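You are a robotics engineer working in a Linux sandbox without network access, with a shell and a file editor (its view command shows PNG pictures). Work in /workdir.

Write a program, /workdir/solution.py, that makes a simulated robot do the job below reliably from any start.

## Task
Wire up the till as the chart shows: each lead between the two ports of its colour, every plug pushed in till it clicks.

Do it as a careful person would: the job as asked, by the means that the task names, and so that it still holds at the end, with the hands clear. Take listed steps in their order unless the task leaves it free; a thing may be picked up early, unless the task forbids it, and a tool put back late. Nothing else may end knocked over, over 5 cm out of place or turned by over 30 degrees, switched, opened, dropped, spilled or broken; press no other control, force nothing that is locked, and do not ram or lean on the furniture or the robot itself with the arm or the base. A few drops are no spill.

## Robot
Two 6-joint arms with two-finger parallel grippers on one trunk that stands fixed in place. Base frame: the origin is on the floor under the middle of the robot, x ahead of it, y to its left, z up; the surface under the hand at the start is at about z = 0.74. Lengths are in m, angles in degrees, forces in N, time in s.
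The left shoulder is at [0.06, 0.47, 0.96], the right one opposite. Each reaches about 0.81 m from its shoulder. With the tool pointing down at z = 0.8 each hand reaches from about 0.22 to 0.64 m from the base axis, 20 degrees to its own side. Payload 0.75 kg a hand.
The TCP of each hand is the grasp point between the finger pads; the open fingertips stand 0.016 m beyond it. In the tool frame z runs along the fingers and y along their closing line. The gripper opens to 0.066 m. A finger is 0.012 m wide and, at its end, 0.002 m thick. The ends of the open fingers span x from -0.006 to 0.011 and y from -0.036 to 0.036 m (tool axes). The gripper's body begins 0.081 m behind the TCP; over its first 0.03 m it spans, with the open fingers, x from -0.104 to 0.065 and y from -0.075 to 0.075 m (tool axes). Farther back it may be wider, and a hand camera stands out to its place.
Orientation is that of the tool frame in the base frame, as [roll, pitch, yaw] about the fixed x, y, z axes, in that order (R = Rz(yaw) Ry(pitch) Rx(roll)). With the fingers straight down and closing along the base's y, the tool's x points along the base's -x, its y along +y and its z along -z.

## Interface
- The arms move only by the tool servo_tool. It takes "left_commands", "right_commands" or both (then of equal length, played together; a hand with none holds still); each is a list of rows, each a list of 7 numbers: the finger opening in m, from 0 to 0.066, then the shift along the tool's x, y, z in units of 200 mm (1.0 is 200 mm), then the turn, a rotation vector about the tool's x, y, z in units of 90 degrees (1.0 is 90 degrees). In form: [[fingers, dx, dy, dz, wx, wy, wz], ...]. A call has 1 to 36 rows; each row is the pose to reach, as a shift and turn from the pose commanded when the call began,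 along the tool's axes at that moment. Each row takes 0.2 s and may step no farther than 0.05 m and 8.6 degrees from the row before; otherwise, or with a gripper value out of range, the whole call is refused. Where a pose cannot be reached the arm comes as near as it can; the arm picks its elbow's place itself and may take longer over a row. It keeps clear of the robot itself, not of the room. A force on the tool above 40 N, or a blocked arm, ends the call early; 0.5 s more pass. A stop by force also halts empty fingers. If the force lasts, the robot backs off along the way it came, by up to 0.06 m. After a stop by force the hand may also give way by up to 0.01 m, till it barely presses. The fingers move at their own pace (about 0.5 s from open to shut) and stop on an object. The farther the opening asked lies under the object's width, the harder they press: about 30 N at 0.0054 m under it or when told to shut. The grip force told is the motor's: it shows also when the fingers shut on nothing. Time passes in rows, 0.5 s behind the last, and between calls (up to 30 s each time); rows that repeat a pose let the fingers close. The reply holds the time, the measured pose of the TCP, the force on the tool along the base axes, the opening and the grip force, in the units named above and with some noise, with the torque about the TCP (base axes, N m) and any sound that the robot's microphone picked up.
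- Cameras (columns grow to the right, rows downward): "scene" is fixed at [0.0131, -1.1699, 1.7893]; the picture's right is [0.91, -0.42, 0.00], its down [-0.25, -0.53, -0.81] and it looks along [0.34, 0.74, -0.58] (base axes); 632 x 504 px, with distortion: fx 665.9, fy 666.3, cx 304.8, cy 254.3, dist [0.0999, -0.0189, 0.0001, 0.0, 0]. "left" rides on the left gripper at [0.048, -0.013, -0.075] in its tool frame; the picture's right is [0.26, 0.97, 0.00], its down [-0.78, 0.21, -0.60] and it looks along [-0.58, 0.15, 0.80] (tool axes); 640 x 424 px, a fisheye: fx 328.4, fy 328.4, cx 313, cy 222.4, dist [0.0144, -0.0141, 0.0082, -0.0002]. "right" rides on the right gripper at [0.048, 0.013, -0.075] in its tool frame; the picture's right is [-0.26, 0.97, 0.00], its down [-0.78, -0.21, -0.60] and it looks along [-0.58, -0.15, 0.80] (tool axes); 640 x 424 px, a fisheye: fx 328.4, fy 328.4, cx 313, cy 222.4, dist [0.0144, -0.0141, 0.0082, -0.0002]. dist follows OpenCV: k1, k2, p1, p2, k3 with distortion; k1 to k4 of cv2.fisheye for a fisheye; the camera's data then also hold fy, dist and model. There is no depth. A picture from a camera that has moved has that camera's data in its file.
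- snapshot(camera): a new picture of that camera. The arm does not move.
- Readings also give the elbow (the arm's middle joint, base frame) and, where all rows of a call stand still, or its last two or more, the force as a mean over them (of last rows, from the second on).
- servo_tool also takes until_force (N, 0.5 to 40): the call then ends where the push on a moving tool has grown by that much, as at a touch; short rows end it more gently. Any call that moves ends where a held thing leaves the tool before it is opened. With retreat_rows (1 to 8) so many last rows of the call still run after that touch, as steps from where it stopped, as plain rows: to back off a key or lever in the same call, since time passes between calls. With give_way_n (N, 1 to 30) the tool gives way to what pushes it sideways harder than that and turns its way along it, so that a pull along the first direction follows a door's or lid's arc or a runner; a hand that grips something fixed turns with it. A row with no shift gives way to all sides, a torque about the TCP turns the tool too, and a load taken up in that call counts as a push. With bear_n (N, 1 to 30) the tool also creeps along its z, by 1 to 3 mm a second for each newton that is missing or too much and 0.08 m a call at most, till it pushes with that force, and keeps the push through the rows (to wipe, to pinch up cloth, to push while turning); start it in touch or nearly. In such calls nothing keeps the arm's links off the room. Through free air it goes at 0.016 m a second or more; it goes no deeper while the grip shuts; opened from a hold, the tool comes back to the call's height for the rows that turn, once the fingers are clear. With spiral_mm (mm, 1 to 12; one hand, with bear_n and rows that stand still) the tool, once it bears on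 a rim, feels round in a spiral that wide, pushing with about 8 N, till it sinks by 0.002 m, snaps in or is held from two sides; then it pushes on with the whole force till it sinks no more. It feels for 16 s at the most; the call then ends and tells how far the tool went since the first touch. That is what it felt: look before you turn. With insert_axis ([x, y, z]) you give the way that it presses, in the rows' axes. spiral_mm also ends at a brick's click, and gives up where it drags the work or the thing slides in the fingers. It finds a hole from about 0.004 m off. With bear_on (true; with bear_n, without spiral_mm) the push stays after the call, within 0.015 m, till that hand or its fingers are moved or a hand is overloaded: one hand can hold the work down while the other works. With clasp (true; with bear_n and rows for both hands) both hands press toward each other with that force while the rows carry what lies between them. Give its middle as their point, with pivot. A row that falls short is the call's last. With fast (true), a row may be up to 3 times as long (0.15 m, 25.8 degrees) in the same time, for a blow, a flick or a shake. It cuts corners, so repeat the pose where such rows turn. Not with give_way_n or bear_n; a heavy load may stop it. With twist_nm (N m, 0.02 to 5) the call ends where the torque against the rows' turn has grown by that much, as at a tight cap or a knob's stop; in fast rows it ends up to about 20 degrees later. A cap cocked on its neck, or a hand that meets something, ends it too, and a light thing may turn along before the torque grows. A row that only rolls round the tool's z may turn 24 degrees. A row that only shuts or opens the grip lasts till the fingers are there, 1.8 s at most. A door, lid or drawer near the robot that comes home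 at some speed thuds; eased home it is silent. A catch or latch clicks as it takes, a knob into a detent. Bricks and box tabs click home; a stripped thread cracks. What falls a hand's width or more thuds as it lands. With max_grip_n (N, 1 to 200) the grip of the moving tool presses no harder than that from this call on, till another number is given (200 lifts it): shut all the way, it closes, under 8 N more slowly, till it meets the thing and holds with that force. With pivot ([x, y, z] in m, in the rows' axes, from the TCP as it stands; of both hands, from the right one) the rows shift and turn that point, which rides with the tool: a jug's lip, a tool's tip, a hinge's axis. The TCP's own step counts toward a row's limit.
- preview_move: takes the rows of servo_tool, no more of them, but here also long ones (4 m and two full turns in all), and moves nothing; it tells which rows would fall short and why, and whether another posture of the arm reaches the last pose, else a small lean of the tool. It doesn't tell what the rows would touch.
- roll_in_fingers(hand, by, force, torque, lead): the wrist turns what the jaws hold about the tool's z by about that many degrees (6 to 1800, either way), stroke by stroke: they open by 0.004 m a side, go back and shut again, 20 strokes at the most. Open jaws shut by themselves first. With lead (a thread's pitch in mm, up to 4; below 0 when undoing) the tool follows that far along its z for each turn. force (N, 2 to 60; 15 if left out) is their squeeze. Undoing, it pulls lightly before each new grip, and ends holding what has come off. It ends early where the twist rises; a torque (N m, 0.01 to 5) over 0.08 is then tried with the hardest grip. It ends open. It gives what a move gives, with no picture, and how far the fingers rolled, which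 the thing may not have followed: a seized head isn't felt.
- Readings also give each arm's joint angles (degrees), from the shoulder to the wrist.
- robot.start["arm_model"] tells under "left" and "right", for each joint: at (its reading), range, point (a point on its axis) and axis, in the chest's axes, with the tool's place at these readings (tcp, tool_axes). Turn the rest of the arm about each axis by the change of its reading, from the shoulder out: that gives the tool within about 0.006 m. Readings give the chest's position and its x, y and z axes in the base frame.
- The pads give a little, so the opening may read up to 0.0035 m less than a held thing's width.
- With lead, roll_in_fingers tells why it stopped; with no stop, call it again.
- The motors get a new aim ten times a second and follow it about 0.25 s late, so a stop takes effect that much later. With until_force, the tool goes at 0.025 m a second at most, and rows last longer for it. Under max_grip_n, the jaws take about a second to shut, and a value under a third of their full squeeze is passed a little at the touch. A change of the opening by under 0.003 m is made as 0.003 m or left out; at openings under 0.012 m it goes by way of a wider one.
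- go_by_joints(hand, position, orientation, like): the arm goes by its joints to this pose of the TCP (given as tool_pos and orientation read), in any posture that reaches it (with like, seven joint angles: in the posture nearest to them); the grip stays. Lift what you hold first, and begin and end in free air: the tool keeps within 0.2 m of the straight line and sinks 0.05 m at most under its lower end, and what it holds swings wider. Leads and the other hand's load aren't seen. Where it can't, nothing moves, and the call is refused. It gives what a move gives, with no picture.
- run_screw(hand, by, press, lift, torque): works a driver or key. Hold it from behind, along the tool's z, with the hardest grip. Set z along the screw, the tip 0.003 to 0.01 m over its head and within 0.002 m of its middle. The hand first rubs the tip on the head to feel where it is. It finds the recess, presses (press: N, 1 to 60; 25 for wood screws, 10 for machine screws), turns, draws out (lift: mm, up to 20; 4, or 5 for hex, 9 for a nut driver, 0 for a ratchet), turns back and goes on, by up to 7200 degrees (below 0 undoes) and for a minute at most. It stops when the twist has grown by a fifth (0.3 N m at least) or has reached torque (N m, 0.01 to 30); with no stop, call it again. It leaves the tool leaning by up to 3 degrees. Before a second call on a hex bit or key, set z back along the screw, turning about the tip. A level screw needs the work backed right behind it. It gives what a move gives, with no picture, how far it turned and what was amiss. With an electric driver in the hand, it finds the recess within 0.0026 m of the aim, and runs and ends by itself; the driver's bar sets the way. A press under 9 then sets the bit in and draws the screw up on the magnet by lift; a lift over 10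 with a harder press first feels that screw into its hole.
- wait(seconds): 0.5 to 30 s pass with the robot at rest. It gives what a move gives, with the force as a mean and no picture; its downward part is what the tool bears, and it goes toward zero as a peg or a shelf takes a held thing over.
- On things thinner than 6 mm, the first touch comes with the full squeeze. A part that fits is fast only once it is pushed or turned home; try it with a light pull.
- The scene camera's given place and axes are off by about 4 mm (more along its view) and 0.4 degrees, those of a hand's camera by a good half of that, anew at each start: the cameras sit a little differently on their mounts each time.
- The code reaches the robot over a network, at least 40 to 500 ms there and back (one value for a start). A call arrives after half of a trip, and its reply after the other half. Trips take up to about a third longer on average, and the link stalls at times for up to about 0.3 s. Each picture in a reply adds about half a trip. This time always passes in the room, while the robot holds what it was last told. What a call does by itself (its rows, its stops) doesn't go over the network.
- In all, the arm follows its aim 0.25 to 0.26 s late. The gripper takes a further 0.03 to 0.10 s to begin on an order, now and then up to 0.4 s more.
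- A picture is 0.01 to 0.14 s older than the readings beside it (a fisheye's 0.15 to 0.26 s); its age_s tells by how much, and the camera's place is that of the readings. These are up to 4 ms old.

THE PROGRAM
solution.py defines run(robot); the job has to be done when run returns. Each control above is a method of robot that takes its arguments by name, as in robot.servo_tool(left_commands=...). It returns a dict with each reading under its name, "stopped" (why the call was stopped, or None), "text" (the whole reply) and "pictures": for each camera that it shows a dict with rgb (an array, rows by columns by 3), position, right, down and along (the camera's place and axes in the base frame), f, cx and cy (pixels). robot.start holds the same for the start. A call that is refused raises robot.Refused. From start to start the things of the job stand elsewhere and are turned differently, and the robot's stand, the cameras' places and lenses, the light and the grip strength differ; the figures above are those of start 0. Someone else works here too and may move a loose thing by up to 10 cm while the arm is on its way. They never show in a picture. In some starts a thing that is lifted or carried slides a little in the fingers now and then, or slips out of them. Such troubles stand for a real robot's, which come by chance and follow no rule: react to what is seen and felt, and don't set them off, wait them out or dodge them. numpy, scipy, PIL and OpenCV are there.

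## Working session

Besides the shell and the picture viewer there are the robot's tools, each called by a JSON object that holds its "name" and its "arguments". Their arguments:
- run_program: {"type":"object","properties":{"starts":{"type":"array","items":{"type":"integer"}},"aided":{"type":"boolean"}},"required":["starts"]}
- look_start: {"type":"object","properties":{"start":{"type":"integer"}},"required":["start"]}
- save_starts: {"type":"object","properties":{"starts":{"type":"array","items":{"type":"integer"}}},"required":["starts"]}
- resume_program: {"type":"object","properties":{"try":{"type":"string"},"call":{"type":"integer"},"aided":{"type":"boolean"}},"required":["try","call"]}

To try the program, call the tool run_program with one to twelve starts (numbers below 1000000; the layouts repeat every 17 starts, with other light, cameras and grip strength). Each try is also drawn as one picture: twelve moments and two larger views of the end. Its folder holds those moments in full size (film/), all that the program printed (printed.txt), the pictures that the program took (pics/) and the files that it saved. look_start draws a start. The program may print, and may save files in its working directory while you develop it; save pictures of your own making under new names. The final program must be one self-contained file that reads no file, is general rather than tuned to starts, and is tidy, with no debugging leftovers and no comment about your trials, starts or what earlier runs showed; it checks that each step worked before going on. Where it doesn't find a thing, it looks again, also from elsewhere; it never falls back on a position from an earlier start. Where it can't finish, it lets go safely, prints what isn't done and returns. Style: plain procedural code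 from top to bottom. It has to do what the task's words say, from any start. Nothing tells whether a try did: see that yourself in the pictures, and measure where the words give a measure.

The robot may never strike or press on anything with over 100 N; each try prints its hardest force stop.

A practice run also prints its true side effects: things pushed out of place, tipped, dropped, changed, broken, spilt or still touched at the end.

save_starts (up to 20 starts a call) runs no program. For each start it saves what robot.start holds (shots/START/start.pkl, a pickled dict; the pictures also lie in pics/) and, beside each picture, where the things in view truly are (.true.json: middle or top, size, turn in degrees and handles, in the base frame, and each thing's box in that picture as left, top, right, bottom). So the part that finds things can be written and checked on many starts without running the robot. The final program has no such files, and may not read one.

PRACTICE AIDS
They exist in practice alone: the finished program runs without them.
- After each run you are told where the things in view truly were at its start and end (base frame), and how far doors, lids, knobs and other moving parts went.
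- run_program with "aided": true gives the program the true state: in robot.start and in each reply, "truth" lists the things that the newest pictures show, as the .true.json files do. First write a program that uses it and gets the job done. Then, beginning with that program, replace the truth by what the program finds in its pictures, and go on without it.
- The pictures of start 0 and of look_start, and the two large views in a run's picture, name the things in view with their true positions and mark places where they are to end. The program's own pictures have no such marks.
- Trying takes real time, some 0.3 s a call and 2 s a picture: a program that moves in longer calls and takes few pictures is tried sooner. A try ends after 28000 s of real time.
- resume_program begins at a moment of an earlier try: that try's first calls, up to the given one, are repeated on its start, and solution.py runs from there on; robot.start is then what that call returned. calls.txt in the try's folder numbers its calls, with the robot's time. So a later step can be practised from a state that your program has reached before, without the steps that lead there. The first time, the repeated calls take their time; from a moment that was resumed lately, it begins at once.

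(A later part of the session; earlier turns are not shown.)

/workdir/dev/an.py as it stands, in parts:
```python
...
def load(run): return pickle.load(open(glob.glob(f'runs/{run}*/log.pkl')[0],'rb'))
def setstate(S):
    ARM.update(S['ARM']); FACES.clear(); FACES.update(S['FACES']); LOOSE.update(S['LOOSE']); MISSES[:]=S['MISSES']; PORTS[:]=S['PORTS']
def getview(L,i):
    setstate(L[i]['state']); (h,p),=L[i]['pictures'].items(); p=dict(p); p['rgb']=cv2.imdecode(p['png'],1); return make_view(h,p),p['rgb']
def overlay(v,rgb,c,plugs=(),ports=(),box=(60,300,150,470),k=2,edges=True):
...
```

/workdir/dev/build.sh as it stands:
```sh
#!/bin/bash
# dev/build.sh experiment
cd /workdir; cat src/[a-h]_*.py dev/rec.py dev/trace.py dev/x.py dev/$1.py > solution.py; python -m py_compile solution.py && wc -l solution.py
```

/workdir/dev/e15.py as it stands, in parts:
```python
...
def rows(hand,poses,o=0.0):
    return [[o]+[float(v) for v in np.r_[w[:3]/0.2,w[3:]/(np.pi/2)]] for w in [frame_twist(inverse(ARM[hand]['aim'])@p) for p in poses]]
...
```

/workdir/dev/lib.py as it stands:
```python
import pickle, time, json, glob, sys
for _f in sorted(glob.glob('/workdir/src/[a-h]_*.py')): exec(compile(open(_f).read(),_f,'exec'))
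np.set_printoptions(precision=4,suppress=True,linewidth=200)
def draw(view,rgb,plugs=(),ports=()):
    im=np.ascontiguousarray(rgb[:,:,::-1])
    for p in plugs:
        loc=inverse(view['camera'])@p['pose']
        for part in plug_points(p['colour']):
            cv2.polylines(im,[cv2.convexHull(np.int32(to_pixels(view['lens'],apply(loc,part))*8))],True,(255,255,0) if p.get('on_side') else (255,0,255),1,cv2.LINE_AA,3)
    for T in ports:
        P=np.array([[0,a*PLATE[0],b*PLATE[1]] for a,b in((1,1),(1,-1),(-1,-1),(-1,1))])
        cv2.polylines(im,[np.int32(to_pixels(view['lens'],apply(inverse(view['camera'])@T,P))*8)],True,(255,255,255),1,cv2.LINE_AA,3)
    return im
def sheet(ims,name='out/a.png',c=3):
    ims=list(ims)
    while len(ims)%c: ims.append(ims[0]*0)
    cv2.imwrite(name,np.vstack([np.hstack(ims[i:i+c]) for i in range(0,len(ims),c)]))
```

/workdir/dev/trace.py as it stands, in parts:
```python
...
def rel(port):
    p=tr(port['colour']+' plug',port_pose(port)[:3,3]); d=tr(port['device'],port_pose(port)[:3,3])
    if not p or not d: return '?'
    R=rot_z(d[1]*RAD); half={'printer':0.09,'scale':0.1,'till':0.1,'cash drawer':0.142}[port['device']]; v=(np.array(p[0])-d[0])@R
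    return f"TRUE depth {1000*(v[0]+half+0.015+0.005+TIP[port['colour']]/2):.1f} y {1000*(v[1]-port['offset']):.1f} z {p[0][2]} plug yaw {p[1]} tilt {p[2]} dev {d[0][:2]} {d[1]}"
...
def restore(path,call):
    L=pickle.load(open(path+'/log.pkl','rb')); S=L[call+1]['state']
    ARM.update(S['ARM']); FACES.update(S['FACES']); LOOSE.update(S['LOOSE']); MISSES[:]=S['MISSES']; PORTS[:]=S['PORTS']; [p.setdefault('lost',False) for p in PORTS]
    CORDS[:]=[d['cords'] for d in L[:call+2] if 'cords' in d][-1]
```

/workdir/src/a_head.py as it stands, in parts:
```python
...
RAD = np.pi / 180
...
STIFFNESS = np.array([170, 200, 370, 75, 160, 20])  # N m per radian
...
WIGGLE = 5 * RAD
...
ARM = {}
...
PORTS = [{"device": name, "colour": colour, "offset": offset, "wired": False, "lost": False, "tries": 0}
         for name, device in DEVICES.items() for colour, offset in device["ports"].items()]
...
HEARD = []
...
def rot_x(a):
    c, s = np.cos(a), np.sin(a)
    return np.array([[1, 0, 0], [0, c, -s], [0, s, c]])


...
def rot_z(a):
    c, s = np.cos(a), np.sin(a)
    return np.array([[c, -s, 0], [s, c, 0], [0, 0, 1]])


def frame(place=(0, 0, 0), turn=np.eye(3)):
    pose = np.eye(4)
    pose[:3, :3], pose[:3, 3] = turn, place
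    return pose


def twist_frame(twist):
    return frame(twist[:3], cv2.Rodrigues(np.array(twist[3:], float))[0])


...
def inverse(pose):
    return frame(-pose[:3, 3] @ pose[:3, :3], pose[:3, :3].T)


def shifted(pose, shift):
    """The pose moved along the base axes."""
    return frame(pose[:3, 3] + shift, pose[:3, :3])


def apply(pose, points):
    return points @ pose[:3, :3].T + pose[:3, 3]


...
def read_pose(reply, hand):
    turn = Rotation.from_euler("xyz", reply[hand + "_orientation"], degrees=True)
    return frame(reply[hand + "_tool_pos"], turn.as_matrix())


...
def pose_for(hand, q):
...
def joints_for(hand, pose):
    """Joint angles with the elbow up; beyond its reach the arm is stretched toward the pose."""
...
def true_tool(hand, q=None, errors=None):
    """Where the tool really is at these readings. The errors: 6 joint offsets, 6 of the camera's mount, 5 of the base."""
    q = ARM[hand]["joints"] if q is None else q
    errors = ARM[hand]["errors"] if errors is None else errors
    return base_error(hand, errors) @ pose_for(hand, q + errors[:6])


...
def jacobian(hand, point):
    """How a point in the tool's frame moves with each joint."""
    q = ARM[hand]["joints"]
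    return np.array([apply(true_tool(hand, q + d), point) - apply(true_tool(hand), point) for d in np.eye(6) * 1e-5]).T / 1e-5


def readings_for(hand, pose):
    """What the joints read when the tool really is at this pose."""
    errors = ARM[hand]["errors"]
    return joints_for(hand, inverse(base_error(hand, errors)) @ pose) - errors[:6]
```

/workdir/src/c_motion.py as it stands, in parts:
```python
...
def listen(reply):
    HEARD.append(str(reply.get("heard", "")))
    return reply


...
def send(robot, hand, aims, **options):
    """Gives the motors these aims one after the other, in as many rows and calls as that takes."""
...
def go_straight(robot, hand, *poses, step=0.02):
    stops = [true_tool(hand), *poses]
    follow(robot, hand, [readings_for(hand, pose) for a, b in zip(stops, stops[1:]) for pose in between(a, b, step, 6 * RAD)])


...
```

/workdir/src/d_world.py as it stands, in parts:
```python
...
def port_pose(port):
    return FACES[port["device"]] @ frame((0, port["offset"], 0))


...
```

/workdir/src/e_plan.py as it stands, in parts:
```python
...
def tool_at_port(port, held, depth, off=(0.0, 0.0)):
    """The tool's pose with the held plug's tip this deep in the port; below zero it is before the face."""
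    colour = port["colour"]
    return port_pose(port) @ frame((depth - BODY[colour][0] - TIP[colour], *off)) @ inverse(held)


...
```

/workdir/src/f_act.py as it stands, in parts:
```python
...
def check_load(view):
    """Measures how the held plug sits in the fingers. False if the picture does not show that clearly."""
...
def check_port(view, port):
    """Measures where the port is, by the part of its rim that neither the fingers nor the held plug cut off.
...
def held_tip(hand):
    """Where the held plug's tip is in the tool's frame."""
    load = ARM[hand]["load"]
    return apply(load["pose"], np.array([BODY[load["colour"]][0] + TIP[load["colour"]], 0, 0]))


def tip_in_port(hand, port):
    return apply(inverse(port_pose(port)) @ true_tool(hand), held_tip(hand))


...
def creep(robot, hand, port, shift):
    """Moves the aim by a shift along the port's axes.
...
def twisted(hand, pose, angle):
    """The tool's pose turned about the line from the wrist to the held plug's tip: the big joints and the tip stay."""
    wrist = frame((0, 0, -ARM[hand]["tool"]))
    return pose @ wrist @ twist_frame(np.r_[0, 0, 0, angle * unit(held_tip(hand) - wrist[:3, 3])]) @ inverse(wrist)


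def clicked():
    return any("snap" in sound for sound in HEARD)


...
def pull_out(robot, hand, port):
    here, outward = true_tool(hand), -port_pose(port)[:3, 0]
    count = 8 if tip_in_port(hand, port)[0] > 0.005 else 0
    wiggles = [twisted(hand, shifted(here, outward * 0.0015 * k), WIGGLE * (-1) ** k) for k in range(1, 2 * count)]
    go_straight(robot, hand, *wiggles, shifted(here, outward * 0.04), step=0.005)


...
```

```bash
cd /workdir && cat dev/an.py | head -40; cat > dev/t43.py <<'EOF'
# wrist-moment force estimate: t43.py RUN a b
exec(open('dev/an.py').read())
def dump(run,a,b):
    L=load(run); setstate(L[a]['state'])
    for i in range(a,b+1):
        d=L[i]
        if d['call']!='servo_tool': print(i,d['call']); continue
        h=list(d['kw'])[0].split('_')[0]; T=read_pose(d,h); rows=np.array(d['kw'][h+'_commands'])
        aim0=d['state']['ARM'][h]['aim']; aim1=aim0@twist_frame(np.r_[rows[-1,1:4]*0.2,rows[-1,4:]*np.pi/2])
        q=joints_for(h,T); F=np.array(d[h+'_ft_force']); M=np.array(d[h+'_ft_torque']); Fm=np.array(d.get(h+'_mean force',F))
        J=np.array([np.r_[pose_for(h,q+e)[:3,3]-T[:3,3]+T[:3,3]-pose_for(h,q)[:3,3], Rotation.from_matrix(pose_for(h,q+e)[:3,:3]@pose_for(h,q)[:3,:3].T).as_rotvec()] for e in np.eye(6)*1e-5])/1e-5
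        tau=J@np.r_[F,M]
        r=T[:3,2]*ARM[h]['tool']; Mw=M+np.cross(r,F); 
        lever=r+T[:3,:3]@[-0.025,0,0.024]
        print(i,len(rows),(T[:3,3]*1000).round(1),'dq',((q-joints_for(h,aim1))/RAD).round(2),'tau',tau.round(2),'Mw',Mw.round(2),'Fx,Fy',np.round([-Mw[1]/-lever[2]*1, Mw[0]/-lever[2]],1), d.get('heard') or '')
    print([k for k in d], ARM[h]['tool'])
dump(sys.argv[1],int(sys.argv[2]),int(sys.argv[3]))
EOF
python dev/t43.py 033_start3 420 456
```

```text
exec(open('dev/lib.py').read())
def jac(hand,q):
    T=pose_for(hand,q); J=np.zeros((6,6))
    for j in range(6):
        U=pose_for(hand,q+np.eye(6)[j]*1e-5)
        J[:3,j]=(U[:3,3]-T[:3,3])/1e-5; J[3:,j]=Rotation.from_matrix(U[:3,:3]@T[:3,:3].T).as_rotvec()/1e-5
    return J
def table(L):
    ARM.update(L[1]['state']['ARM']); R=[]
    cmd={h:read_pose(L[0],h) for h in HANDS}; last={h:joints_for(h,cmd[h]) for h in HANDS}
    for i,d in enumerate(L):
        if d['call']!='servo_tool': continue
        for h in HANDS:
            if h+'_commands' not in d['kw']: continue
            row=np.array(d['kw'][h+'_commands'][-1]); T=read_pose(d,h); q=joints_for(h,T)
            mine=d['state']['ARM'][h]['aim']@twist_frame(np.r_[row[1:4]*0.2,row[4:]*np.pi/2])
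            cmd[h]=T if 'measured one' in d['text'] else cmd[h]@twist_frame(np.r_[row[1:4]*0.2,row[4:]*np.pi/2])
            W=np.r_[d.get(h+'_mean force',d[h+'_ft_force']),d[h+'_ft_torque']]
            R.append(dict(i=i,h=h,q=q,mv=q-last[h],dq=joints_for(h,mine)-q,dq2=joints_for(h,cmd[h])-q,tau=-jac(h,q).T@W,W=W,n=len(d['kw'][h+'_commands']),T=T)); last[h]=q
    return R
def jw(hand,q):
    f=lambda q: backed(pose_for(hand,q),ARM[hand]['tool'])[:3,3]
    return np.array([(f(q+np.eye(6)[j]*1e-5)-f(q))/1e-5 for j in range(3)]).T
def load(run): return pickle.load(open(glob.glob(f'runs/{run}*/log.pkl')[0],'rb'))
def setstate(S):
    ARM.update(S['ARM']); FACES.clear(); FACES.update(S['FACES']); LOOSE.update(S['LOOSE']); MISSES[:]=S['MISSES']; PORTS[:]=S['PORTS']
def getview(L,i):
    setstate(L[i]['state']); (h,p),=L[i]['pictures'].items(); p=dict(p); p['rgb']=cv2.imdecode(p['png'],1); return make_view(h,p),p['rgb']
def overlay(v,rgb,c,plugs=(),ports=(),box=(60,300,150,470),k=2,edges=True):
    im=cv2.resize(np.ascontiguousarray(np.uint8(np.clip(255*(rgb[box[0]:box[1],box[2]:box[3],::-1]/255.)**0.7,0,255))),None,fx=k,fy=k,interpolation=cv2.INTER_CUBIC)
    def px(P): return np.int32(((to_pixels(v['lens'],P)-[box[2],box[0]]+0.5)*k-0.5)*8)
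    C=inverse(v['camera'])
    if edges:
        for p in px(v['edges'][c][0]): cv2.circle(im,tuple(int(x) for x in p),4,(255,255,255),-1,cv2.LINE_AA,3)
    for T in plugs:
        for part in plug_points(c): cv2.polylines(im,[cv2.convexHull(px(apply(C@T,part)))],True,(255,0,255),1,cv2.LINE_AA,3)
    for T in ports:
        for a,b in (PLATE[:2],HOLE[c][:2]):
            cv2.polylines(im,[px(apply(C@T,np.array([[0,a*s,b*t] for s,t in((1,1),(1,-1),(-1,-1),(-1,1))])))],True,(0,255,255),1,cv2.LINE_AA,3)
    return im
420 6 [439.8   6.2 804.6] dq [-0.12  2.66  0.8   0.25 -0.58  0.61] tau [ 0.09  4.42  3.    0.66  0.6  -0.  ] Mw [0.24 0.88 0.2 ] Fx,Fy [-4.6  1.2] 
421 snapshot
422 11 [378.5  38.2 807.7] dq [-0.19  1.53 -0.38 -0.11  0.85  0.14] tau [ 0.46  0.06 -4.25 -0.39 -2.83  0.05] Mw [-2.44 -1.2  -0.97] Fx,Fy [  6.1 -12.4] 
423 5 [397.5  35.5 801.8] dq [ 0.16 -0.68  0.35  0.14  0.28 -0.06] tau [-0.37  0.76  4.3   0.42  2.94 -0.03] Mw [2.48 1.37 0.99] Fx,Fy [-6.9 12.6] 
424 snapshot
425 5 [413.   35.3 798.5] dq [ 0.18 -0.64  0.51  0.12 -0.26 -0.04] tau [-1.09  1.19  4.7   0.56  2.91  0.13] Mw [2.33 1.46 1.15] Fx,Fy [-7.4 11.9] 
426 snapshot
427 3 [418.9  36.  797.4] dq [ 0.11 -0.6   0.4  -0.26 -0.33  0.19] tau [-0.86  1.28  4.9   0.45  3.03 -0.01] Mw [2.48 1.48 1.07] Fx,Fy [-7.6 12.7] 
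428 3 [423.6  35.8 797.7] dq [ 0.13 -0.7   0.46 -0.24 -0.34  0.1 ] tau [-0.49  1.52  4.98  0.57  2.96 -0.02] Mw [2.36 1.65 1.01] Fx,Fy [-8.5 12.1] 
429 3 [428.3  35.7 797.2] dq [ 0.15 -0.76  0.6  -0.23 -0.49  0.12] tau [-0.8   1.2   4.86  0.45  3.05 -0.02] Mw [2.47 1.57 1.06] Fx,Fy [-8.  12.6] 
430 3 [433.4  36.3 796.3] dq [ 0.07 -0.65  0.53 -0.29 -0.46  0.1 ] tau [-0.74  1.65  5.22  0.51  3.17 -0.04] Mw [2.53 1.72 1.06] Fx,Fy [-8.8 13. ] 
431 3 [435.6  36.8 796.1] dq [ 0.04 -0.75  0.84 -0.36 -0.67  0.18] tau [-0.52  0.76  4.46  0.47  2.93 -0.03] Mw [2.33 1.6  0.99] Fx,Fy [-8.2 12. ] 
432 3 [436.3  36.1 797. ] dq [ 0.09 -0.78  0.76 -0.35 -0.52  0.28] tau [-0.96  1.3   4.78  0.42  3.02  0.02] Mw [2.42 1.54 1.08] Fx,Fy [-7.9 12.4] 
433 3 [436.7  35.3 797. ] dq [ 0.18 -0.76  0.7  -0.35 -0.45  0.35] tau [-1.28  1.61  4.99  0.34  3.13 -0.04] Mw [2.55 1.53 1.07] Fx,Fy [-7.8 13.1] 
434 3 [437.9  35.2 796.4] dq [ 0.14 -0.64  0.55 -0.2  -0.44  0.12] tau [-1.16  1.84  5.28  0.43  3.27  0.02] Mw [2.63 1.66 1.16] Fx,Fy [-8.5 13.5] 
435 3 [439.4  36.1 796.7] dq [ 0.06 -0.71  0.67 -0.2  -0.51  0.06] tau [-0.55  2.48  5.41  0.61  3.08  0.  ] Mw [2.38 1.82 1.04] Fx,Fy [-9.3 12.2] 
436 3 [440.7  36.6 797. ] dq [-0.   -0.79  0.77 -0.22 -0.52  0.11] tau [-0.74  0.83  3.95  0.33  2.7  -0.  ] Mw [2.18 1.37 0.94] Fx,Fy [-7.  11.1] 
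437 3 [441.2  36.1 797.1] dq [ 0.03 -0.8   0.73 -0.11 -0.39  0.14] tau [-0.7   1.2   5.05  0.46  3.33 -0.01] Mw [2.65 1.76 1.14] Fx,Fy [-9.  13.6] 
438 2 [441.3  36.1 797.2] dq [ 0.21 -0.72  0.65  0.19 -0.22 -0.19] tau [-0.46  0.93  4.23  0.45  2.77  0.04] Mw [2.18 1.52 0.98] Fx,Fy [-7.7 11.1] 
439 2 [441.4  36.  797.2] dq [ 0.46 -0.59  0.53  0.32  0.01  0.11] tau [ 0.05  2.54  5.92  0.92  3.38 -0.01] Mw [2.5  2.33 1.08] Fx,Fy [-11.9  12.8] 
440 19 [443.4  34.9 797.1] dq [ 0.62 -0.12 -0.22  0.47  0.41  0.59] tau [ 2.46 -2.79 -0.95  0.44 -0.04  0.13] Mw [-0.24  0.41  0.04] Fx,Fy [-2.1 -1.2] 
441 19 [444.6  35.  796.7] dq [ 0.68 -0.21  0.04  0.41  0.25  0.47] tau [1.49 0.15 3.72 0.97 2.55 0.13] Mw [1.73 1.98 0.9 ] Fx,Fy [-10.1   8.9] 
442 19 [445.   35.  796.5] dq [ 0.71 -0.3   0.23  0.51  0.15  0.55] tau [1.91 0.16 3.68 1.03 2.46 0.11] Mw [1.63 2.05 0.83] Fx,Fy [-10.5   8.3] 
443 19 [445.7  34.3 796.3] dq [ 0.93 -0.23  0.28  0.64 -0.07  1.05] tau [ 3.17 -2.36 -0.56  0.87  0.01  0.24] Mw [-0.4   0.86  0.09] Fx,Fy [-4.4 -2.1] 
444 19 [445.8  34.7 796.5] dq [ 0.95 -0.2   0.13  0.79  0.36  0.11] tau [1.3  1.45 4.61 1.18 2.75 0.12] Mw [1.81 2.32 0.92] Fx,Fy [-11.9   9.2] 
445 19 [447.   33.9 796.4] dq [ 1.11 -0.12  0.17  0.88 -0.03  0.3 ] tau [ 3.21 -0.94  1.3   1.13  0.95  0.15] Mw [0.29 1.58 0.29] Fx,Fy [-8.1  1.5] 
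446 19 [447.2  33.5 796.4] dq [ 1.24 -0.15  0.22  0.81  0.05  0.83] tau [ 3.87 -1.43  0.89  1.22  0.76  0.21] Mw [0.09 1.56 0.27] Fx,Fy [-8.   0.5] 
447 19 [448.1  33.1 796.3] dq [ 1.42  0.06 -0.03  1.02  0.2   0.27] tau [3.55 1.15 3.49 1.6  1.78 0.03] Mw [0.8  2.51 0.39] Fx,Fy [-12.8   4.1] 
448 19 [449.6  31.6 796.7] dq [ 1.46  0.24 -0.45  1.03  0.28  0.41] tau [ 3.72 -0.16  1.68  1.37  0.87  0.07] Mw [0.12 1.88 0.13] Fx,Fy [-9.6  0.6] 
449 19 [450.   31.7 796.7] dq [ 1.5   0.05 -0.1   1.13  0.1  -0.48] tau [ 3.84  1.02  2.97  1.46  1.5  -0.01] Mw [0.62 2.28 0.25] Fx,Fy [-11.7   3.2] 
450 19 [450.4  31.1 796.5] dq [ 1.76  0.13 -0.05  1.21 -0.01  0.53] tau [5.26 0.36 2.23 1.81 0.98 0.08] Mw [0.01 2.42 0.09] Fx,Fy [-12.4   0.1] 
451 19 [459.   37.  796.5] dq [ 1.09  0.25 -0.04  0.93 -0.22 -0.  ] tau [2.87 0.12 0.91 1.03 0.21 0.07] Mw [-0.31  1.22 -0.06] Fx,Fy [-6.3 -1.6] 
452 snapshot
453 2 [459.   37.  796.5] dq [ 0.16 -0.63  0.28  0.    0.1   0.12] tau [-0.2   0.73  5.02  0.58  3.54  0.02] Mw [2.71 2.06 1.22] Fx,Fy [-10.6  13.9] 
454 35 [421.   37.3 796.8] dq [-0.12  2.02 -0.58 -0.66  0.11  0.68] tau [ 0.62  0.57 -4.03 -0.46 -3.12 -0.01] Mw [-2.56 -1.48 -1.17] Fx,Fy [  7.6 -13.2] 
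455 5 [377.9  34.5 806.9] dq [-0.18  1.77 -0.78  0.47  0.25 -0.65] tau [ 0.41  0.27 -4.41 -0.56 -3.34 -0.02] Mw [-2.84 -1.46 -1.21] Fx,Fy [  7.5 -14.4] 
456 5 [396.4  38.5 799.7] dq [ 0.21 -0.74  0.96 -0.4  -0.07  0.86] tau [-1.05  1.22  4.81  0.45  3.03  0.02] Mw [2.54 1.33 1.12] Fx,Fy [-6.8 13. ] 
['stopped', 'text', 'time_s', 'left_tool_pos', 'left_orientation', 'left_ft_force', 'left_mean force', 'left_ft_torque', 'left_gripper_width', 'left_gripper_force', 'left_joint angles', 'left_elbow', 'right_tool_pos', 'right_orientation', 'right_ft_force', 'right_mean force', 'right_ft_torque', 'right_gripper_width', 'right_gripper_force', 'right_joint angles', 'right_elbow', "left joints allow a turn about the tool's z of", 'chest position', 'chest axes', 'stops so far', 'truth', 'pictures', 'call', 'kw', 'state'] 0.19971642396157607
```

```bash
cd /workdir && cat dev/e23.py; cat > dev/e24.py <<'EOF'
def pop():
    L=open('/workdir/dev/queue.txt').read().strip().split('\n'); open('/workdir/dev/queue.txt','w').write('\n'.join(L[1:])+'\n'); print('VARIANT',L[0]); return eval('dict('+L[0]+')')
def row(tag,hand,port):
    a=ARM[hand]; print(tag,(tip_in_port(hand,port)*1000).round(1),'dq',((a['joints']-joints_for(hand,a['aim']))/RAD).round(2),'F',a['force'],a['width'])
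def shot(robot,hand,port):
    listen(robot.snapshot(camera=hand)); print('         ',rel(port))
def main(robot):
    restore('/workdir/runs/033_start3',437); hand='left'; port=[p for p in PORTS if p['device']=='printer' and p['colour']=='blue'][0]; a=ARM[hand]
    row('start',hand,port); shot(robot,hand,port)
    pull_out(robot,hand,port); row('out',hand,port)
    go_straight(robot,hand,tool_at_port(port,a['load']['pose'],-0.026),step=0.008); row('in',hand,port)
    for k in range(2): send(robot,hand,[a['aim']]*20); row('still',hand,port)
    aim=a['aim']
    for k in range(3): send(robot,hand,[twisted(hand,aim,x) for x in [WIGGLE, WIGGLE, -WIGGLE, -WIGGLE]*3]+[aim]*2); row('wig',hand,port)
    for k in range(2):
        creep(robot,hand,port,[0.003,0,0]); row('creep',hand,port)
    aim=a['aim']
    for k in range(2): send(robot,hand,[twisted(hand,aim,x) for x in [0.06, 0.06, -0.06, -0.06]*3]+[aim]*2); row('wig small',hand,port)
    for k in range(2):
        creep(robot,hand,port,[0.003,0,0]); row('creep',hand,port)
    aim=a['aim']
    for k in range(2): send(robot,hand,[twisted(hand,aim,x) for x in [0.06, -0.06]*8]+[aim]*2); row('wig fast',hand,port)
EOF
dev/build.sh e24
```

```text
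def main(robot):
    restore('/workdir/runs/013_start0',249)
    hand='left'; port=[p for p in PORTS if p['device']=='printer' and p['colour']=='red'][0]; arm=ARM[hand]
    arm.setdefault('force',np.zeros(3))
    plug_in(robot,hand,port); snap=listen(robot.snapshot(camera=hand)); print(rel(port))
    p=[p for p in PORTS if p['device']=='printer' and p['colour']=='blue'][0]; p['lost']=True
    ARM[hand]['opening']=0.066
    FACES['printer']=FACES['printer']@frame((0.02,0.02,0),rot_z(0.2)); find_again(robot,p)
1519 solution.py
```

{"name": "resume_program", "arguments": {"try": "033_start3", "call": 437, "aided": true}}

```text
start 3: the program ran to its end; ended at 968 s after 16 calls; force stops 1, the hardest at 49 N; side effects: till blue lead a is still touched; picture: runs/034_start3/film.png
truly, at the start (base frame, m): yellow lead middle [0.423, 0.2, 0.743]; yellow plug middle [0.371, 0.068, 0.746], turned 158.0 degrees; yellow plug middle [0.416, 0.05, 0.746], turned 158.0 degrees; red lead middle [0.299, 0.12, 0.743]; red plug middle [0.28, -0.024, 0.746], turned -178.0 degrees; red plug middle [0.328, -0.022, 0.746], turned -178.0 degrees; blue lead middle [0.264, -0.337, 0.743]; blue plug middle [0.281, -0.194, 0.746], turned -16.0 degrees; blue plug middle [0.327, -0.207, 0.746], turned -16.0 degrees; green lead middle [0.377, -0.237, 0.743]; green plug middle [0.304, -0.111, 0.746], turned 18.0 degrees; green plug middle [0.35, -0.096, 0.746], turned 18.0 degrees; till computer middle [0.599, -0.146, 0.868], turned -88.0 degrees; receipt printer middle [0.562, 0.084, 0.807], turned -90.0 degrees; cash drawer middle [0.6, 0.324, 0.785], turned -88.0 degrees
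truly, at the end (base frame, m): yellow lead middle [0.314, 0.157, 0.76]; yellow plug middle [0.458, 0.136, 0.785], turned -91.0 degrees; yellow plug middle [0.447, 0.232, 0.785], turned -86.0 degrees; red lead middle [0.341, -0.039, 0.759]; red plug middle [0.483, -0.149, 0.784], turned -89.0 degrees; red plug middle [0.457, 0.085, 0.785], turned -89.0 degrees; blue lead middle [0.322, -0.05, 0.76]; blue plug middle [0.433, 0.035, 0.784], turned -91.0 degrees; blue plug middle [0.48, -0.08, 0.784], turned -88.0 degrees; green lead middle [0.361, -0.301, 0.758]; green plug middle [0.508, -0.334, 0.784], turned -93.0 degrees; receipt printer middle [0.562, 0.085, 0.807], turned -90.0 degrees; till computer middle [0.599, -0.146, 0.868], turned -88.0 degrees; cash drawer middle [0.6, 0.324, 0.785], turned -88.0 degrees; counter scale middle [0.622, -0.393, 0.788], turned -92.0 degrees
start [1.8 0.5 0.2] dq [ 0.03 -0.8   0.73 -0.11 -0.39  0.14] F [-12.25  16.04   3.08] 0.016
          TRUE depth 0.5 y 0.0 z 0.786 plug yaw -1.0 tilt 88 dev [0.562, 0.085] 0.0
out [-37.4   0.6   1. ] dq [-0.14  1.83 -0.42  0.04  0.22 -0.1 ] F [  9.74 -16.2   -5.19] 0.016
in [-28.2   0.3   0.8] dq [ 0.14 -0.66  0.4  -0.04 -0.05  0.1 ] F [-9.09 14.04  2.1 ] 0.016
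still [-27.4  -0.4   1.2] dq [ 0.13 -0.56  0.18 -0.09 -0.03  0.18] F [-6.94 10.54  2.44] 0.016
still [-27.   -0.6   1. ] dq [ 0.11 -0.47  0.04 -0.07  0.    0.13] F [-4.55  7.02  2.56] 0.016
wig [-24.7   0.1  -0.6] dq [-0.23 -0.19 -0.25  0.25 -0.11 -0.31] F [-7.1 11.8  2. ] 0.016
wig [-23.2  -0.5  -0.4] dq [-0.26 -0.17 -0.17 -0.17 -0.59  0.06] F [-0.9  0.3  1.5] 0.016
wig [-25.    0.8  -1.6] dq [-0.26 -0.07 -0.33  0.41  0.11 -0.42] F [-3.2  6.4  2.2] 0.016
creep [-23.9   0.8  -0.9] dq [-0.06 -0.38  0.14  0.22 -0.07  0.03] F [-7.99 12.14  1.83] 0.016
creep [-21.3  -0.1   0.1] dq [ 0.06 -0.51  0.28  0.01 -0.23  0.19] F [-9.4  13.85  2.37] 0.016
wig small [-19.4  -0.1  -0.2] dq [-0.2  -0.28 -0.19  0.41 -0.12 -0.11] F [-6.6  9.3  2.5] 0.016
wig small [-18.3  -0.2  -0.2] dq [-0.2  -0.05 -0.61  0.25  0.25 -0.45] F [-10.4  14.3   2.1] 0.016
creep [-16.5  -0.9  -0.9] dq [-0.07 -0.03 -0.49  0.19  0.13 -0.33] F [-10.08  14.69   2.04] 0.016
creep [-13.9  -1.1  -0.6] dq [-0.04 -0.13 -0.35  0.21  0.01 -0.31] F [-10.04  14.99   2.4 ] 0.016
wig fast [-11.4  -2.3  -0.3] dq [-0.19 -0.   -0.54  0.1  -0.53  0.16] F [ 1.8 -2.1  1.5] 0.016
wig fast [-12.7  -0.5  -1.4] dq [-0.2   0.03 -0.55  0.37  0.04 -0.29] F [-4.8  8.3  1.2] 0.016
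```

```bash
cd /workdir && cat > dev/t44.py <<'EOF'
# vision depth on the post-press snapshots
exec(open('dev/an.py').read())
import re
ims=[]
for run in sys.argv[1:]:
    L=load(run); txt=open(glob.glob(f'runs/{run}*/printed.txt')[0]).read().split('\n')
    n=0
    for k,l in enumerate(txt):
        m=re.match(r'\[(\d+)\]    PRESS (.*) (\w+) (left|right) ',l)
        if not m: continue
        n+=1
        if n>14: break
        i=int(m[1])+1; v,rgb=getview(L,i); h=m[4]; port=[p for p in PORTS if p['device']==m[2] and p['colour']==m[3]][0]
        t0=tip_in_port(h,port); P0=port_pose(port)
        a=check_load(v); b=check_port(v,port)
        T=inverse(port_pose(port))@true_tool(h)@ARM[h]['load']['pose']
        tt=[x for x in txt[k+1:k+3] if 'TRUE' in x][0].strip()
        print(run,i,m[2],m[3],h,a,b,'read',(t0*1000).round(1),'vis',(tip_in_port(h,port)*1000).round(1),Rotation.from_matrix(T[:3,:3]).as_euler('xyz',degrees=True).round(1),tt[:60])
        if len(ims)<12: ims.append(overlay(v,rgb,m[3],[inverse(v['camera']@inverse(v['camera']))@true_tool(h,v['joints'])@ARM[h]['load']['pose']],[port_pose(port)],box=(80,260,200,440),k=2))
sheet(ims,c=4)
EOF
cat dev/lib.py | head -30; python dev/t44.py 033_start3 033_start8
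```

```text
import pickle, time, json, glob, sys
for _f in sorted(glob.glob('/workdir/src/[a-h]_*.py')): exec(compile(open(_f).read(),_f,'exec'))
np.set_printoptions(precision=4,suppress=True,linewidth=200)
def draw(view,rgb,plugs=(),ports=()):
    im=np.ascontiguousarray(rgb[:,:,::-1])
    for p in plugs:
        loc=inverse(view['camera'])@p['pose']
        for part in plug_points(p['colour']):
            cv2.polylines(im,[cv2.convexHull(np.int32(to_pixels(view['lens'],apply(loc,part))*8))],True,(255,255,0) if p.get('on_side') else (255,0,255),1,cv2.LINE_AA,3)
    for T in ports:
        P=np.array([[0,a*PLATE[0],b*PLATE[1]] for a,b in((1,1),(1,-1),(-1,-1),(-1,1))])
        cv2.polylines(im,[np.int32(to_pixels(view['lens'],apply(inverse(view['camera'])@T,P))*8)],True,(255,255,255),1,cv2.LINE_AA,3)
    return im
def sheet(ims,name='out/a.png',c=3):
    ims=list(ims)
    while len(ims)%c: ims.append(ims[0]*0)
    cv2.imwrite(name,np.vstack([np.hstack(ims[i:i+c]) for i in range(0,len(ims),c)]))
033_start3 62 cash drawer yellow left True False read [15.2  0.2  0.5] vis [13.3  0.2  1.1] [ 0.7 -3.3  0.8] TRUE depth 12.4 y -0.6 z 0.785 plug yaw 3.0 tilt 91 dev [0.6
033_start3 132 printer yellow left True False read [21.2  1.2  0.5] vis [13.9  1.   1.4] [ 0.4 -5.1  0.9] TRUE depth 12.5 y 0.0 z 0.784 plug yaw 0.0 tilt 92 dev [0.56
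033_start3 176 scale green right True False read [8.9 0.6 0.2] vis [6.4 0.4 1.8] [-0.5 -4.9 -0.2] TRUE depth 8.5 y -0.0 z 0.784 plug yaw -2.0 tilt 93 dev [0.6
033_start3 230 till green right True False read [10.4  0.2 -1.1] vis [ 9.1 -0.2 -0.6] [-0.2 -0.7 -0.1] TRUE depth 8.0 y 0.0 z 0.785 plug yaw 2.0 tilt 91 dev [0.599
033_start3 273 printer red left True False read [11.4  0.3 -1. ] vis [11.1  0.   9.7] [  1.3 -18.2  -0.6] TRUE depth 10.0 y 0.0 z 0.785 plug yaw 0.0 tilt 90 dev [0.56
033_start3 313 till red right True False read [10.9 -0.2 -0. ] vis [ 9.7  0.4 11.2] [ -0.7 -19.6   1.9] TRUE depth 8.9 y 0.1 z 0.786 plug yaw 3.0 tilt 88 dev [0.599
033_start3 380 till blue right True False read [ 9.9 -0.3 -1.5] vis [ 4.1  0.3 13.6] [ -0.5 -25.3   1.6] TRUE depth 7.9 y 0.1 z 0.785 plug yaw 3.0 tilt 90 dev [0.599
033_start3 452 printer blue left True False read [19.8  1.9 -0. ] vis [19.5  2.   0.6] [-0.3 -2.7  0.2] TRUE depth 4.8 y 1.8 z 0.785 plug yaw -1.0 tilt 89 dev [0.57
033_start3 489 printer blue left True False read [19.7 -1.9 -0.4] vis [19.6 -1.6  0.1] [-0.8 -2.6  0.7] TRUE depth 4.9 y 1.2 z 0.785 plug yaw -5.0 tilt 90 dev [0.56
033_start3 525 printer blue left True False read [18.7 -4.3  0.5] vis [16.7 -5.4 13.7] [  0.5 -22.7  -2.3] TRUE depth 3.9 y 2.2 z 0.786 plug yaw -9.0 tilt 87 dev [0.56
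033_start3 559 printer blue left True False read [19.  -4.4 -1.6] vis [18.5 -4.2  0.1] [-0.7 -2.5  1. ] TRUE depth 4.2 y 1.2 z 0.785 plug yaw -11.0 tilt 91 dev [0.5
033_start3 616 printer blue left True False read [20.  -3.1  1.1] vis [18.9 -3.1 -0.2] [-0.9 -0.3  0.4] TRUE depth 4.3 y 1.1 z 0.786 plug yaw -13.0 tilt 87 dev [0.5
033_start3 651 printer blue left True False read [19.3 -7.  -0.2] vis [18.4 -7.  -0.1] [-0.6 -0.3  0.3] TRUE depth 4.1 y 2.1 z 0.786 plug yaw -14.0 tilt 88 dev [0.5
033_start3 688 printer blue left True False read [19.8 -2.5  1.3] vis [19.  -2.4 -0.4] [-1.   3.5  0.3] TRUE depth 2.5 y 2.8 z 0.787 plug yaw -15.0 tilt 84 dev [0.5
033_start8 77 scale green right True True read [18.1  5.2 -2.8] vis [ 7.  -0.4 -3.2] [ -1.3 -14.5   4.1] TRUE depth 4.4 y -3.0 z 0.776 plug yaw -6.0 tilt 114 dev [0.
033_start8 123 scale green right True False read [ 7.7  0.4 -0.7] vis [6.9 0.1 0.7] [-0.6 -1.  -0.2] TRUE depth 9.1 y -1.0 z 0.785 plug yaw -11.0 tilt 91 dev [0.
033_start8 172 cash drawer yellow left True False read [18.9  0.5 -0.3] vis [11.5  0.3  0.4] [ 0.  -1.9  1. ] TRUE depth 11.0 y -0.3 z 0.784 plug yaw 1.0 tilt 91 dev [0.6
033_start8 221 printer yellow left True False read [17.2  0.6  0.7] vis [12.3  0.4  0.7] [ 0.1 -3.2  0.7] TRUE depth 12.1 y 1.5 z 0.784 plug yaw 3.0 tilt 92 dev [0.61
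033_start8 266 till green right True False read [ 8.6  0.1 -0.7] vis [ 7.3 -0.5 -1.7] [-0.7  2.4 -1. ] TRUE depth 8.0 y 0.8 z 0.785 plug yaw -3.0 tilt 91 dev [0.57
033_start8 312 printer red left True False read [10.6  0.  -0.4] vis [15.   2.8 -2. ] [ 0.2 -6.4  2. ] TRUE depth 9.9 y 0.5 z 0.785 plug yaw 3.0 tilt 90 dev [0.616
033_start8 354 till blue right True False read [ 8.6  0.2 -0.4] vis [ 4.5  0.4 13.1] [ -0.6 -23.5   0.3] TRUE depth 9.6 y 1.1 z 0.785 plug yaw -3.0 tilt 89 dev [0.57
033_start8 414 till red right True False read [ 9.9  0.2 -0.1] vis [ 9.   1.1 10.9] [ -1.8 -18.2   1.6] TRUE depth 8.8 y 0.9 z 0.785 plug yaw -3.0 tilt 89 dev [0.57
033_start8 479 printer blue left True False read [13.5 -1.2 -1.5] vis [11.5 -0.7 -2.3] [ 0.6 -2.2  0.2] TRUE depth 7.7 y -0.5 z 0.784 plug yaw 1.0 tilt 93 dev [0.61
```

View /workdir/out/a.png

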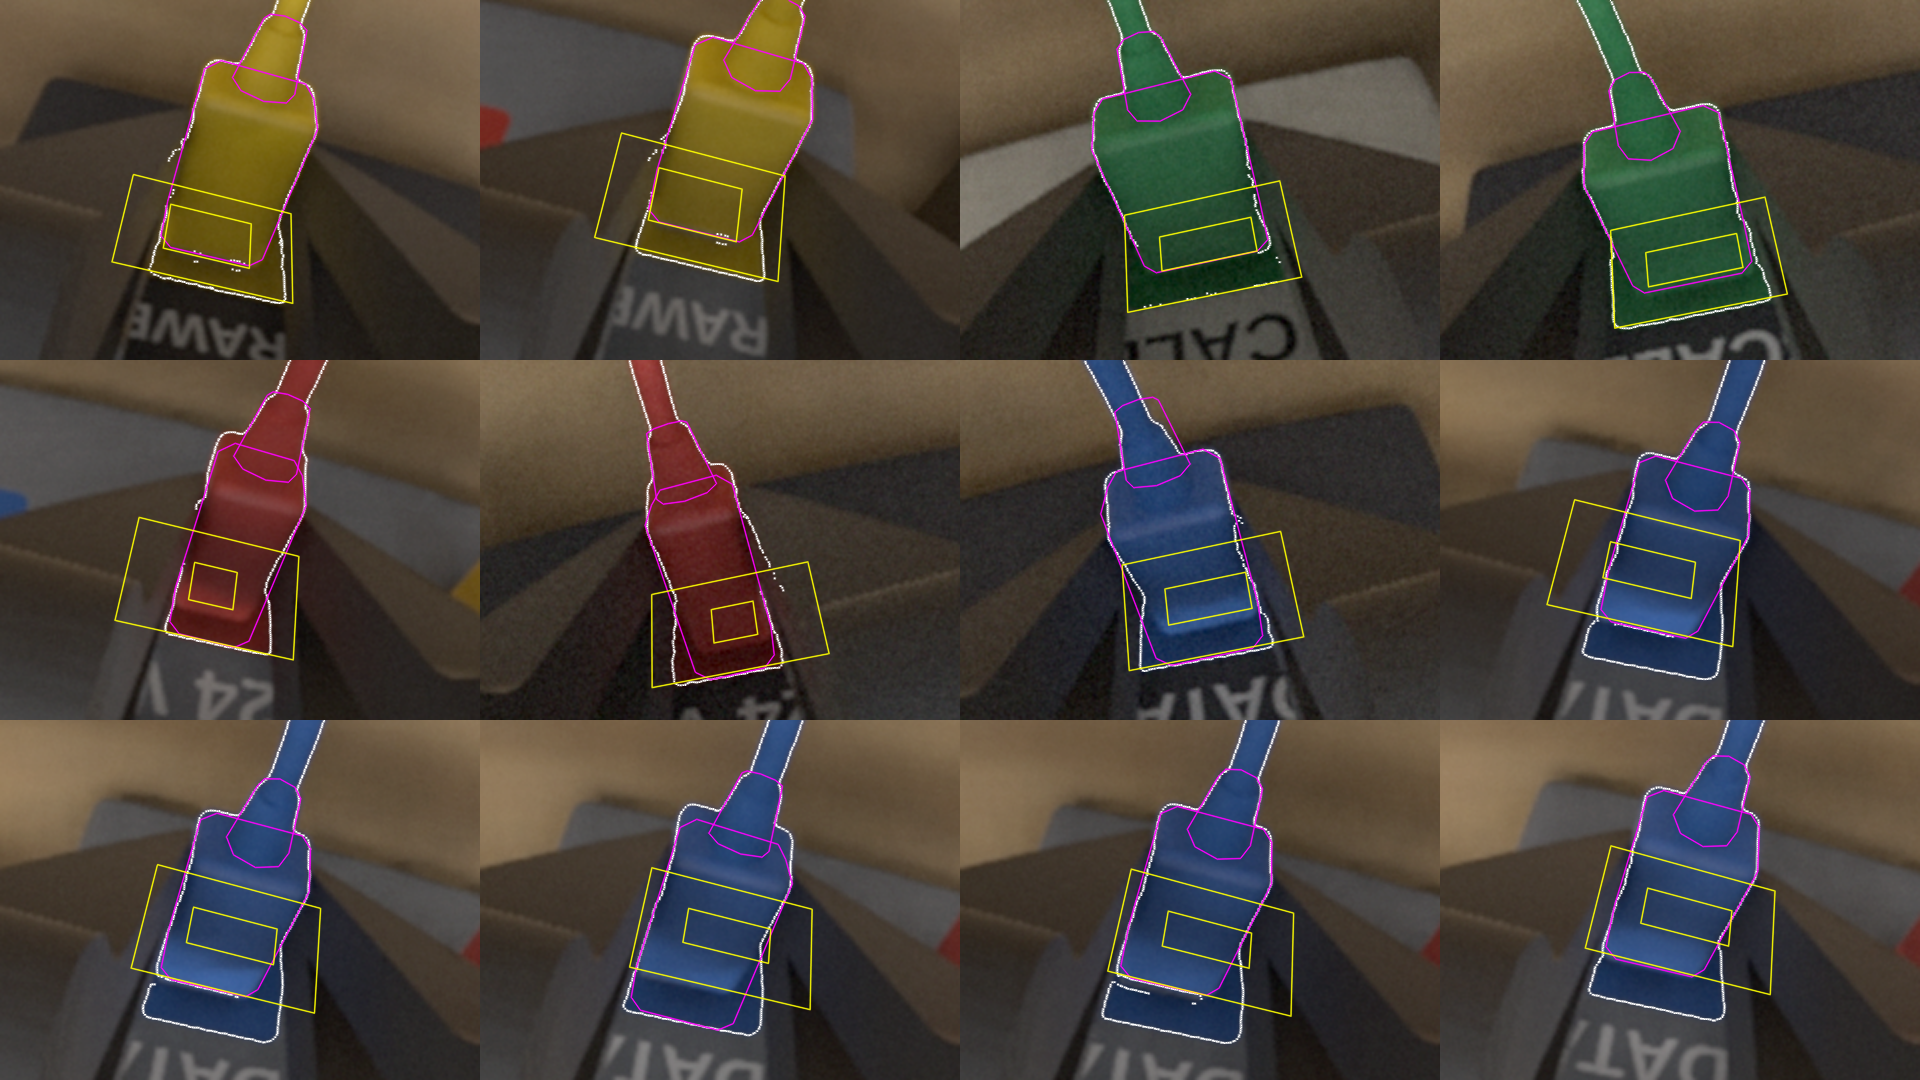

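```bash
cd /workdir && cat > dev/e25.py <<'EOF'
def pop():
    L=open('/workdir/dev/queue.txt').read().strip().split('\n'); open('/workdir/dev/queue.txt','w').write('\n'.join(L[1:])+'\n'); print('VARIANT',L[0]); return eval('dict('+L[0]+')')
def row(tag,hand,port):
    a=ARM[hand]; print(tag,(tip_in_port(hand,port)*1000).round(1),'dq',((a['joints']-joints_for(hand,a['aim']))/RAD).round(2),'F',a['force'].round(0),a['width'])
def shot(robot,hand,port):
    listen(robot.snapshot(camera=hand)); print('         ',rel(port))
def main(robot):
    V=pop(); restore('/workdir/runs/'+V.get('run','033_start3'),V.get('call',437)); hand=V.get('hand','left'); port=[p for p in PORTS if (p['device'],p['colour'])==V.get('port',('printer','blue'))][0]; a=ARM[hand]
    row('start',hand,port); HEARD.clear()
    axes=port_pose(port)[:3,:3]; inward=axes[:,0]
    depth=tip_in_port(hand,port)[0]; moved=0; push=0
    for k,target in enumerate(V['push']):
        more=target-push; push=target
        step = readings_for(hand, shifted(true_tool(hand), inward * moved)) - a["joints"]
        aim = pose_for(hand, joints_for(hand, a["aim"]) + step + more * inward @ jacobian(hand, held_tip(hand)) / STIFFNESS)
        A=V['amp']*RAD; kind=V.get('kind','tw'); pat=V.get('pat',[1,1,-1,-1]*7)
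        if kind=='tw': rows=[twisted(hand,aim,A*x) for x in pat]
        if kind=='j6': rows=[aim@frame(turn=rot_z(A*x)) for x in pat]
        if kind=='z': rows=[shifted(aim,(0,0,V['amp']*0.001*x)) for x in pat]
        if kind=='y': rows=[shifted(aim,axes[:,1]*V['amp']*0.001*x) for x in pat]
        if kind=='roll':
            P=inverse(true_tool(hand))@frame(apply(true_tool(hand),held_tip(hand)),axes); rows=[aim@P@frame(turn=rot_x(A*x))@inverse(P) for x in pat]
        send(robot,hand,rows+[aim]*2)
        moved = max(0, tip_in_port(hand, port)[0] - depth); depth+=moved
        row(f'P{push}',hand,port)
        if k%2==1 or clicked(): shot(robot,hand,port)
        if clicked(): print('CLICK'); break
        if depth>0.017: break
EOF
cat > dev/queue.txt <<'EOF'
amp=2.5,push=[3,5,5,5,7,7,7,7,9,9,9,9,11,11]
amp=5,push=[3,3,3,3,5,5,5,5,5,5,7,7,7,7]
amp=8,push=[3,3,3,3,5,5,5,5,5,5,7,7,7,7],pat=[0.5,1,0,-1,-0.5,0]*5
EOF
dev/build.sh e25
```

```text
1525 solution.py
```

{"name": "resume_program", "arguments": {"try": "033_start3", "call": 437, "aided": true}}

```text
start 3: the program ran to its end; ended at 1016 s after 21 calls; force stops 0; side effects: till blue lead a is still touched; picture: runs/035_start3/film.png
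truly, at the start (base frame, m): yellow lead middle [0.423, 0.2, 0.743]; yellow plug middle [0.371, 0.068, 0.746], turned 158.0 degrees; yellow plug middle [0.416, 0.05, 0.746], turned 158.0 degrees; red lead middle [0.299, 0.12, 0.743]; red plug middle [0.28, -0.024, 0.746], turned -178.0 degrees; red plug middle [0.328, -0.022, 0.746], turned -178.0 degrees; blue lead middle [0.264, -0.337, 0.743]; blue plug middle [0.281, -0.194, 0.746], turned -16.0 degrees; blue plug middle [0.327, -0.207, 0.746], turned -16.0 degrees; green lead middle [0.377, -0.237, 0.743]; green plug middle [0.304, -0.111, 0.746], turned 18.0 degrees; green plug middle [0.35, -0.096, 0.746], turned 18.0 degrees; till computer middle [0.599, -0.146, 0.868], turned -88.0 degrees; receipt printer middle [0.562, 0.084, 0.807], turned -90.0 degrees; cash drawer middle [0.6, 0.324, 0.785], turned -88.0 degrees
truly, at the end (base frame, m): yellow lead middle [0.315, 0.157, 0.76]; yellow plug middle [0.46, 0.131, 0.785], turned -90.0 degrees; yellow plug middle [0.447, 0.232, 0.785], turned -86.0 degrees; red lead middle [0.342, -0.041, 0.759]; red plug middle [0.483, -0.149, 0.784], turned -90.0 degrees; red plug middle [0.46, 0.08, 0.784], turned -88.0 degrees; blue lead middle [0.331, -0.039, 0.761]; blue plug middle [0.458, 0.032, 0.785], turned -91.0 degrees; blue plug middle [0.48, -0.079, 0.784], turned -90.0 degrees; green lead middle [0.361, -0.301, 0.758]; green plug middle [0.508, -0.334, 0.784], turned -93.0 degrees; receipt printer middle [0.566, 0.083, 0.807], turned -89.0 degrees; till computer middle [0.599, -0.146, 0.868], turned -88.0 degrees; cash drawer middle [0.6, 0.324, 0.785], turned -88.0 degrees; counter scale middle [0.622, -0.393, 0.788], turned -92.0 degrees
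VARIANT amp=2.5,push=[3,5,5,5,7,7,7,7,9,9,9,9,11,11]
start [1.8 0.5 0.2] dq [ 0.03 -0.8   0.73 -0.11 -0.39  0.14] F [-12.  16.   3.] 0.016
P3 [3.7 0.2 0.1] dq [ 0.36 -0.31  0.03  0.32  0.1   0.78] F [-4.  1.  6.] 0.016
P5 [ 4.4 -0.1  0.2] dq [ 0.76 -0.29  0.12  0.57  0.35  0.22] F [-10.   7.   2.] 0.016
          TRUE depth 1.5 y 1.0 z 0.786 plug yaw 0.0 tilt 88 dev [0.563, 0.084] 0.0
P5 [ 5.2 -0.7 -0.2] dq [ 0.73 -0.2  -0.03  0.77  0.31  0.24] F [-12.   8.   6.] 0.016
P5 [ 6.1 -0.9 -0.1] dq [ 0.84 -0.11 -0.15  0.45  0.46  0.43] F [-14.  12.   3.] 0.016
          TRUE depth 3.5 y 0.0 z 0.786 plug yaw 0.0 tilt 89 dev [0.563, 0.084] 0.0
P7 [ 6.9 -1.4 -0.5] dq [ 1.1  -0.1   0.09  0.75  0.14  0.49] F [-9.  4.  4.] 0.016
P7 [ 7.  -1.3 -0.3] dq [ 1.15 -0.14  0.1   0.82  0.31  0.48] F [-12.   6.   0.] 0.016
          TRUE depth 4.5 y 0.0 z 0.785 plug yaw 0.0 tilt 89 dev [0.563, 0.084] 0.0
P7 [ 7.6 -1.6 -0.4] dq [ 1.13 -0.1   0.07  0.76  0.15  0.68] F [-11.   8.   3.] 0.016
P7 [ 7.9 -1.8 -0.4] dq [ 1.16 -0.05 -0.06  0.86  0.34  0.35] F [-15.  11.   2.] 0.016
          TRUE depth 5.5 y -1.0 z 0.785 plug yaw 0.0 tilt 89 dev [0.563, 0.084] 0.0
P9 [ 8.6 -2.2 -0.5] dq [1.47 0.03 0.07 0.84 0.2  0.17] F [-16.   9.   0.] 0.016
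P9 [ 9.3 -2.7 -0.4] dq [ 1.48  0.12 -0.17  1.01  0.35  0.21] F [-5. -7.  2.] 0.016
          TRUE depth 4.6 y 0.9 z 0.785 plug yaw -1.0 tilt 89 dev [0.564, 0.083] 1.0
P9 [ 9.8 -3.1 -0.5] dq [ 1.5   0.11 -0.14  1.05  0.24  0.21] F [-17.   9.   3.] 0.016
P9 [10.2 -3.2 -0.5] dq [ 1.6   0.13 -0.09  0.74  0.22  0.7 ] F [-11.   2.   3.] 0.016
          TRUE depth 5.6 y 0.9 z 0.785 plug yaw -1.0 tilt 89 dev [0.564, 0.083] 1.0
P11 [10.8 -3.2 -0.6] dq [ 1.77  0.18 -0.07  1.29  0.22  0.28] F [-9. -1.  1.] 0.016
P11 [12.  -3.1 -0.6] dq [ 1.76  0.22 -0.12  1.14  0.26  0.09] F [-10.   1.   1.] 0.016
          TRUE depth 5.6 y 0.9 z 0.785 plug yaw -1.0 tilt 90 dev [0.566, 0.083] 1.0
```

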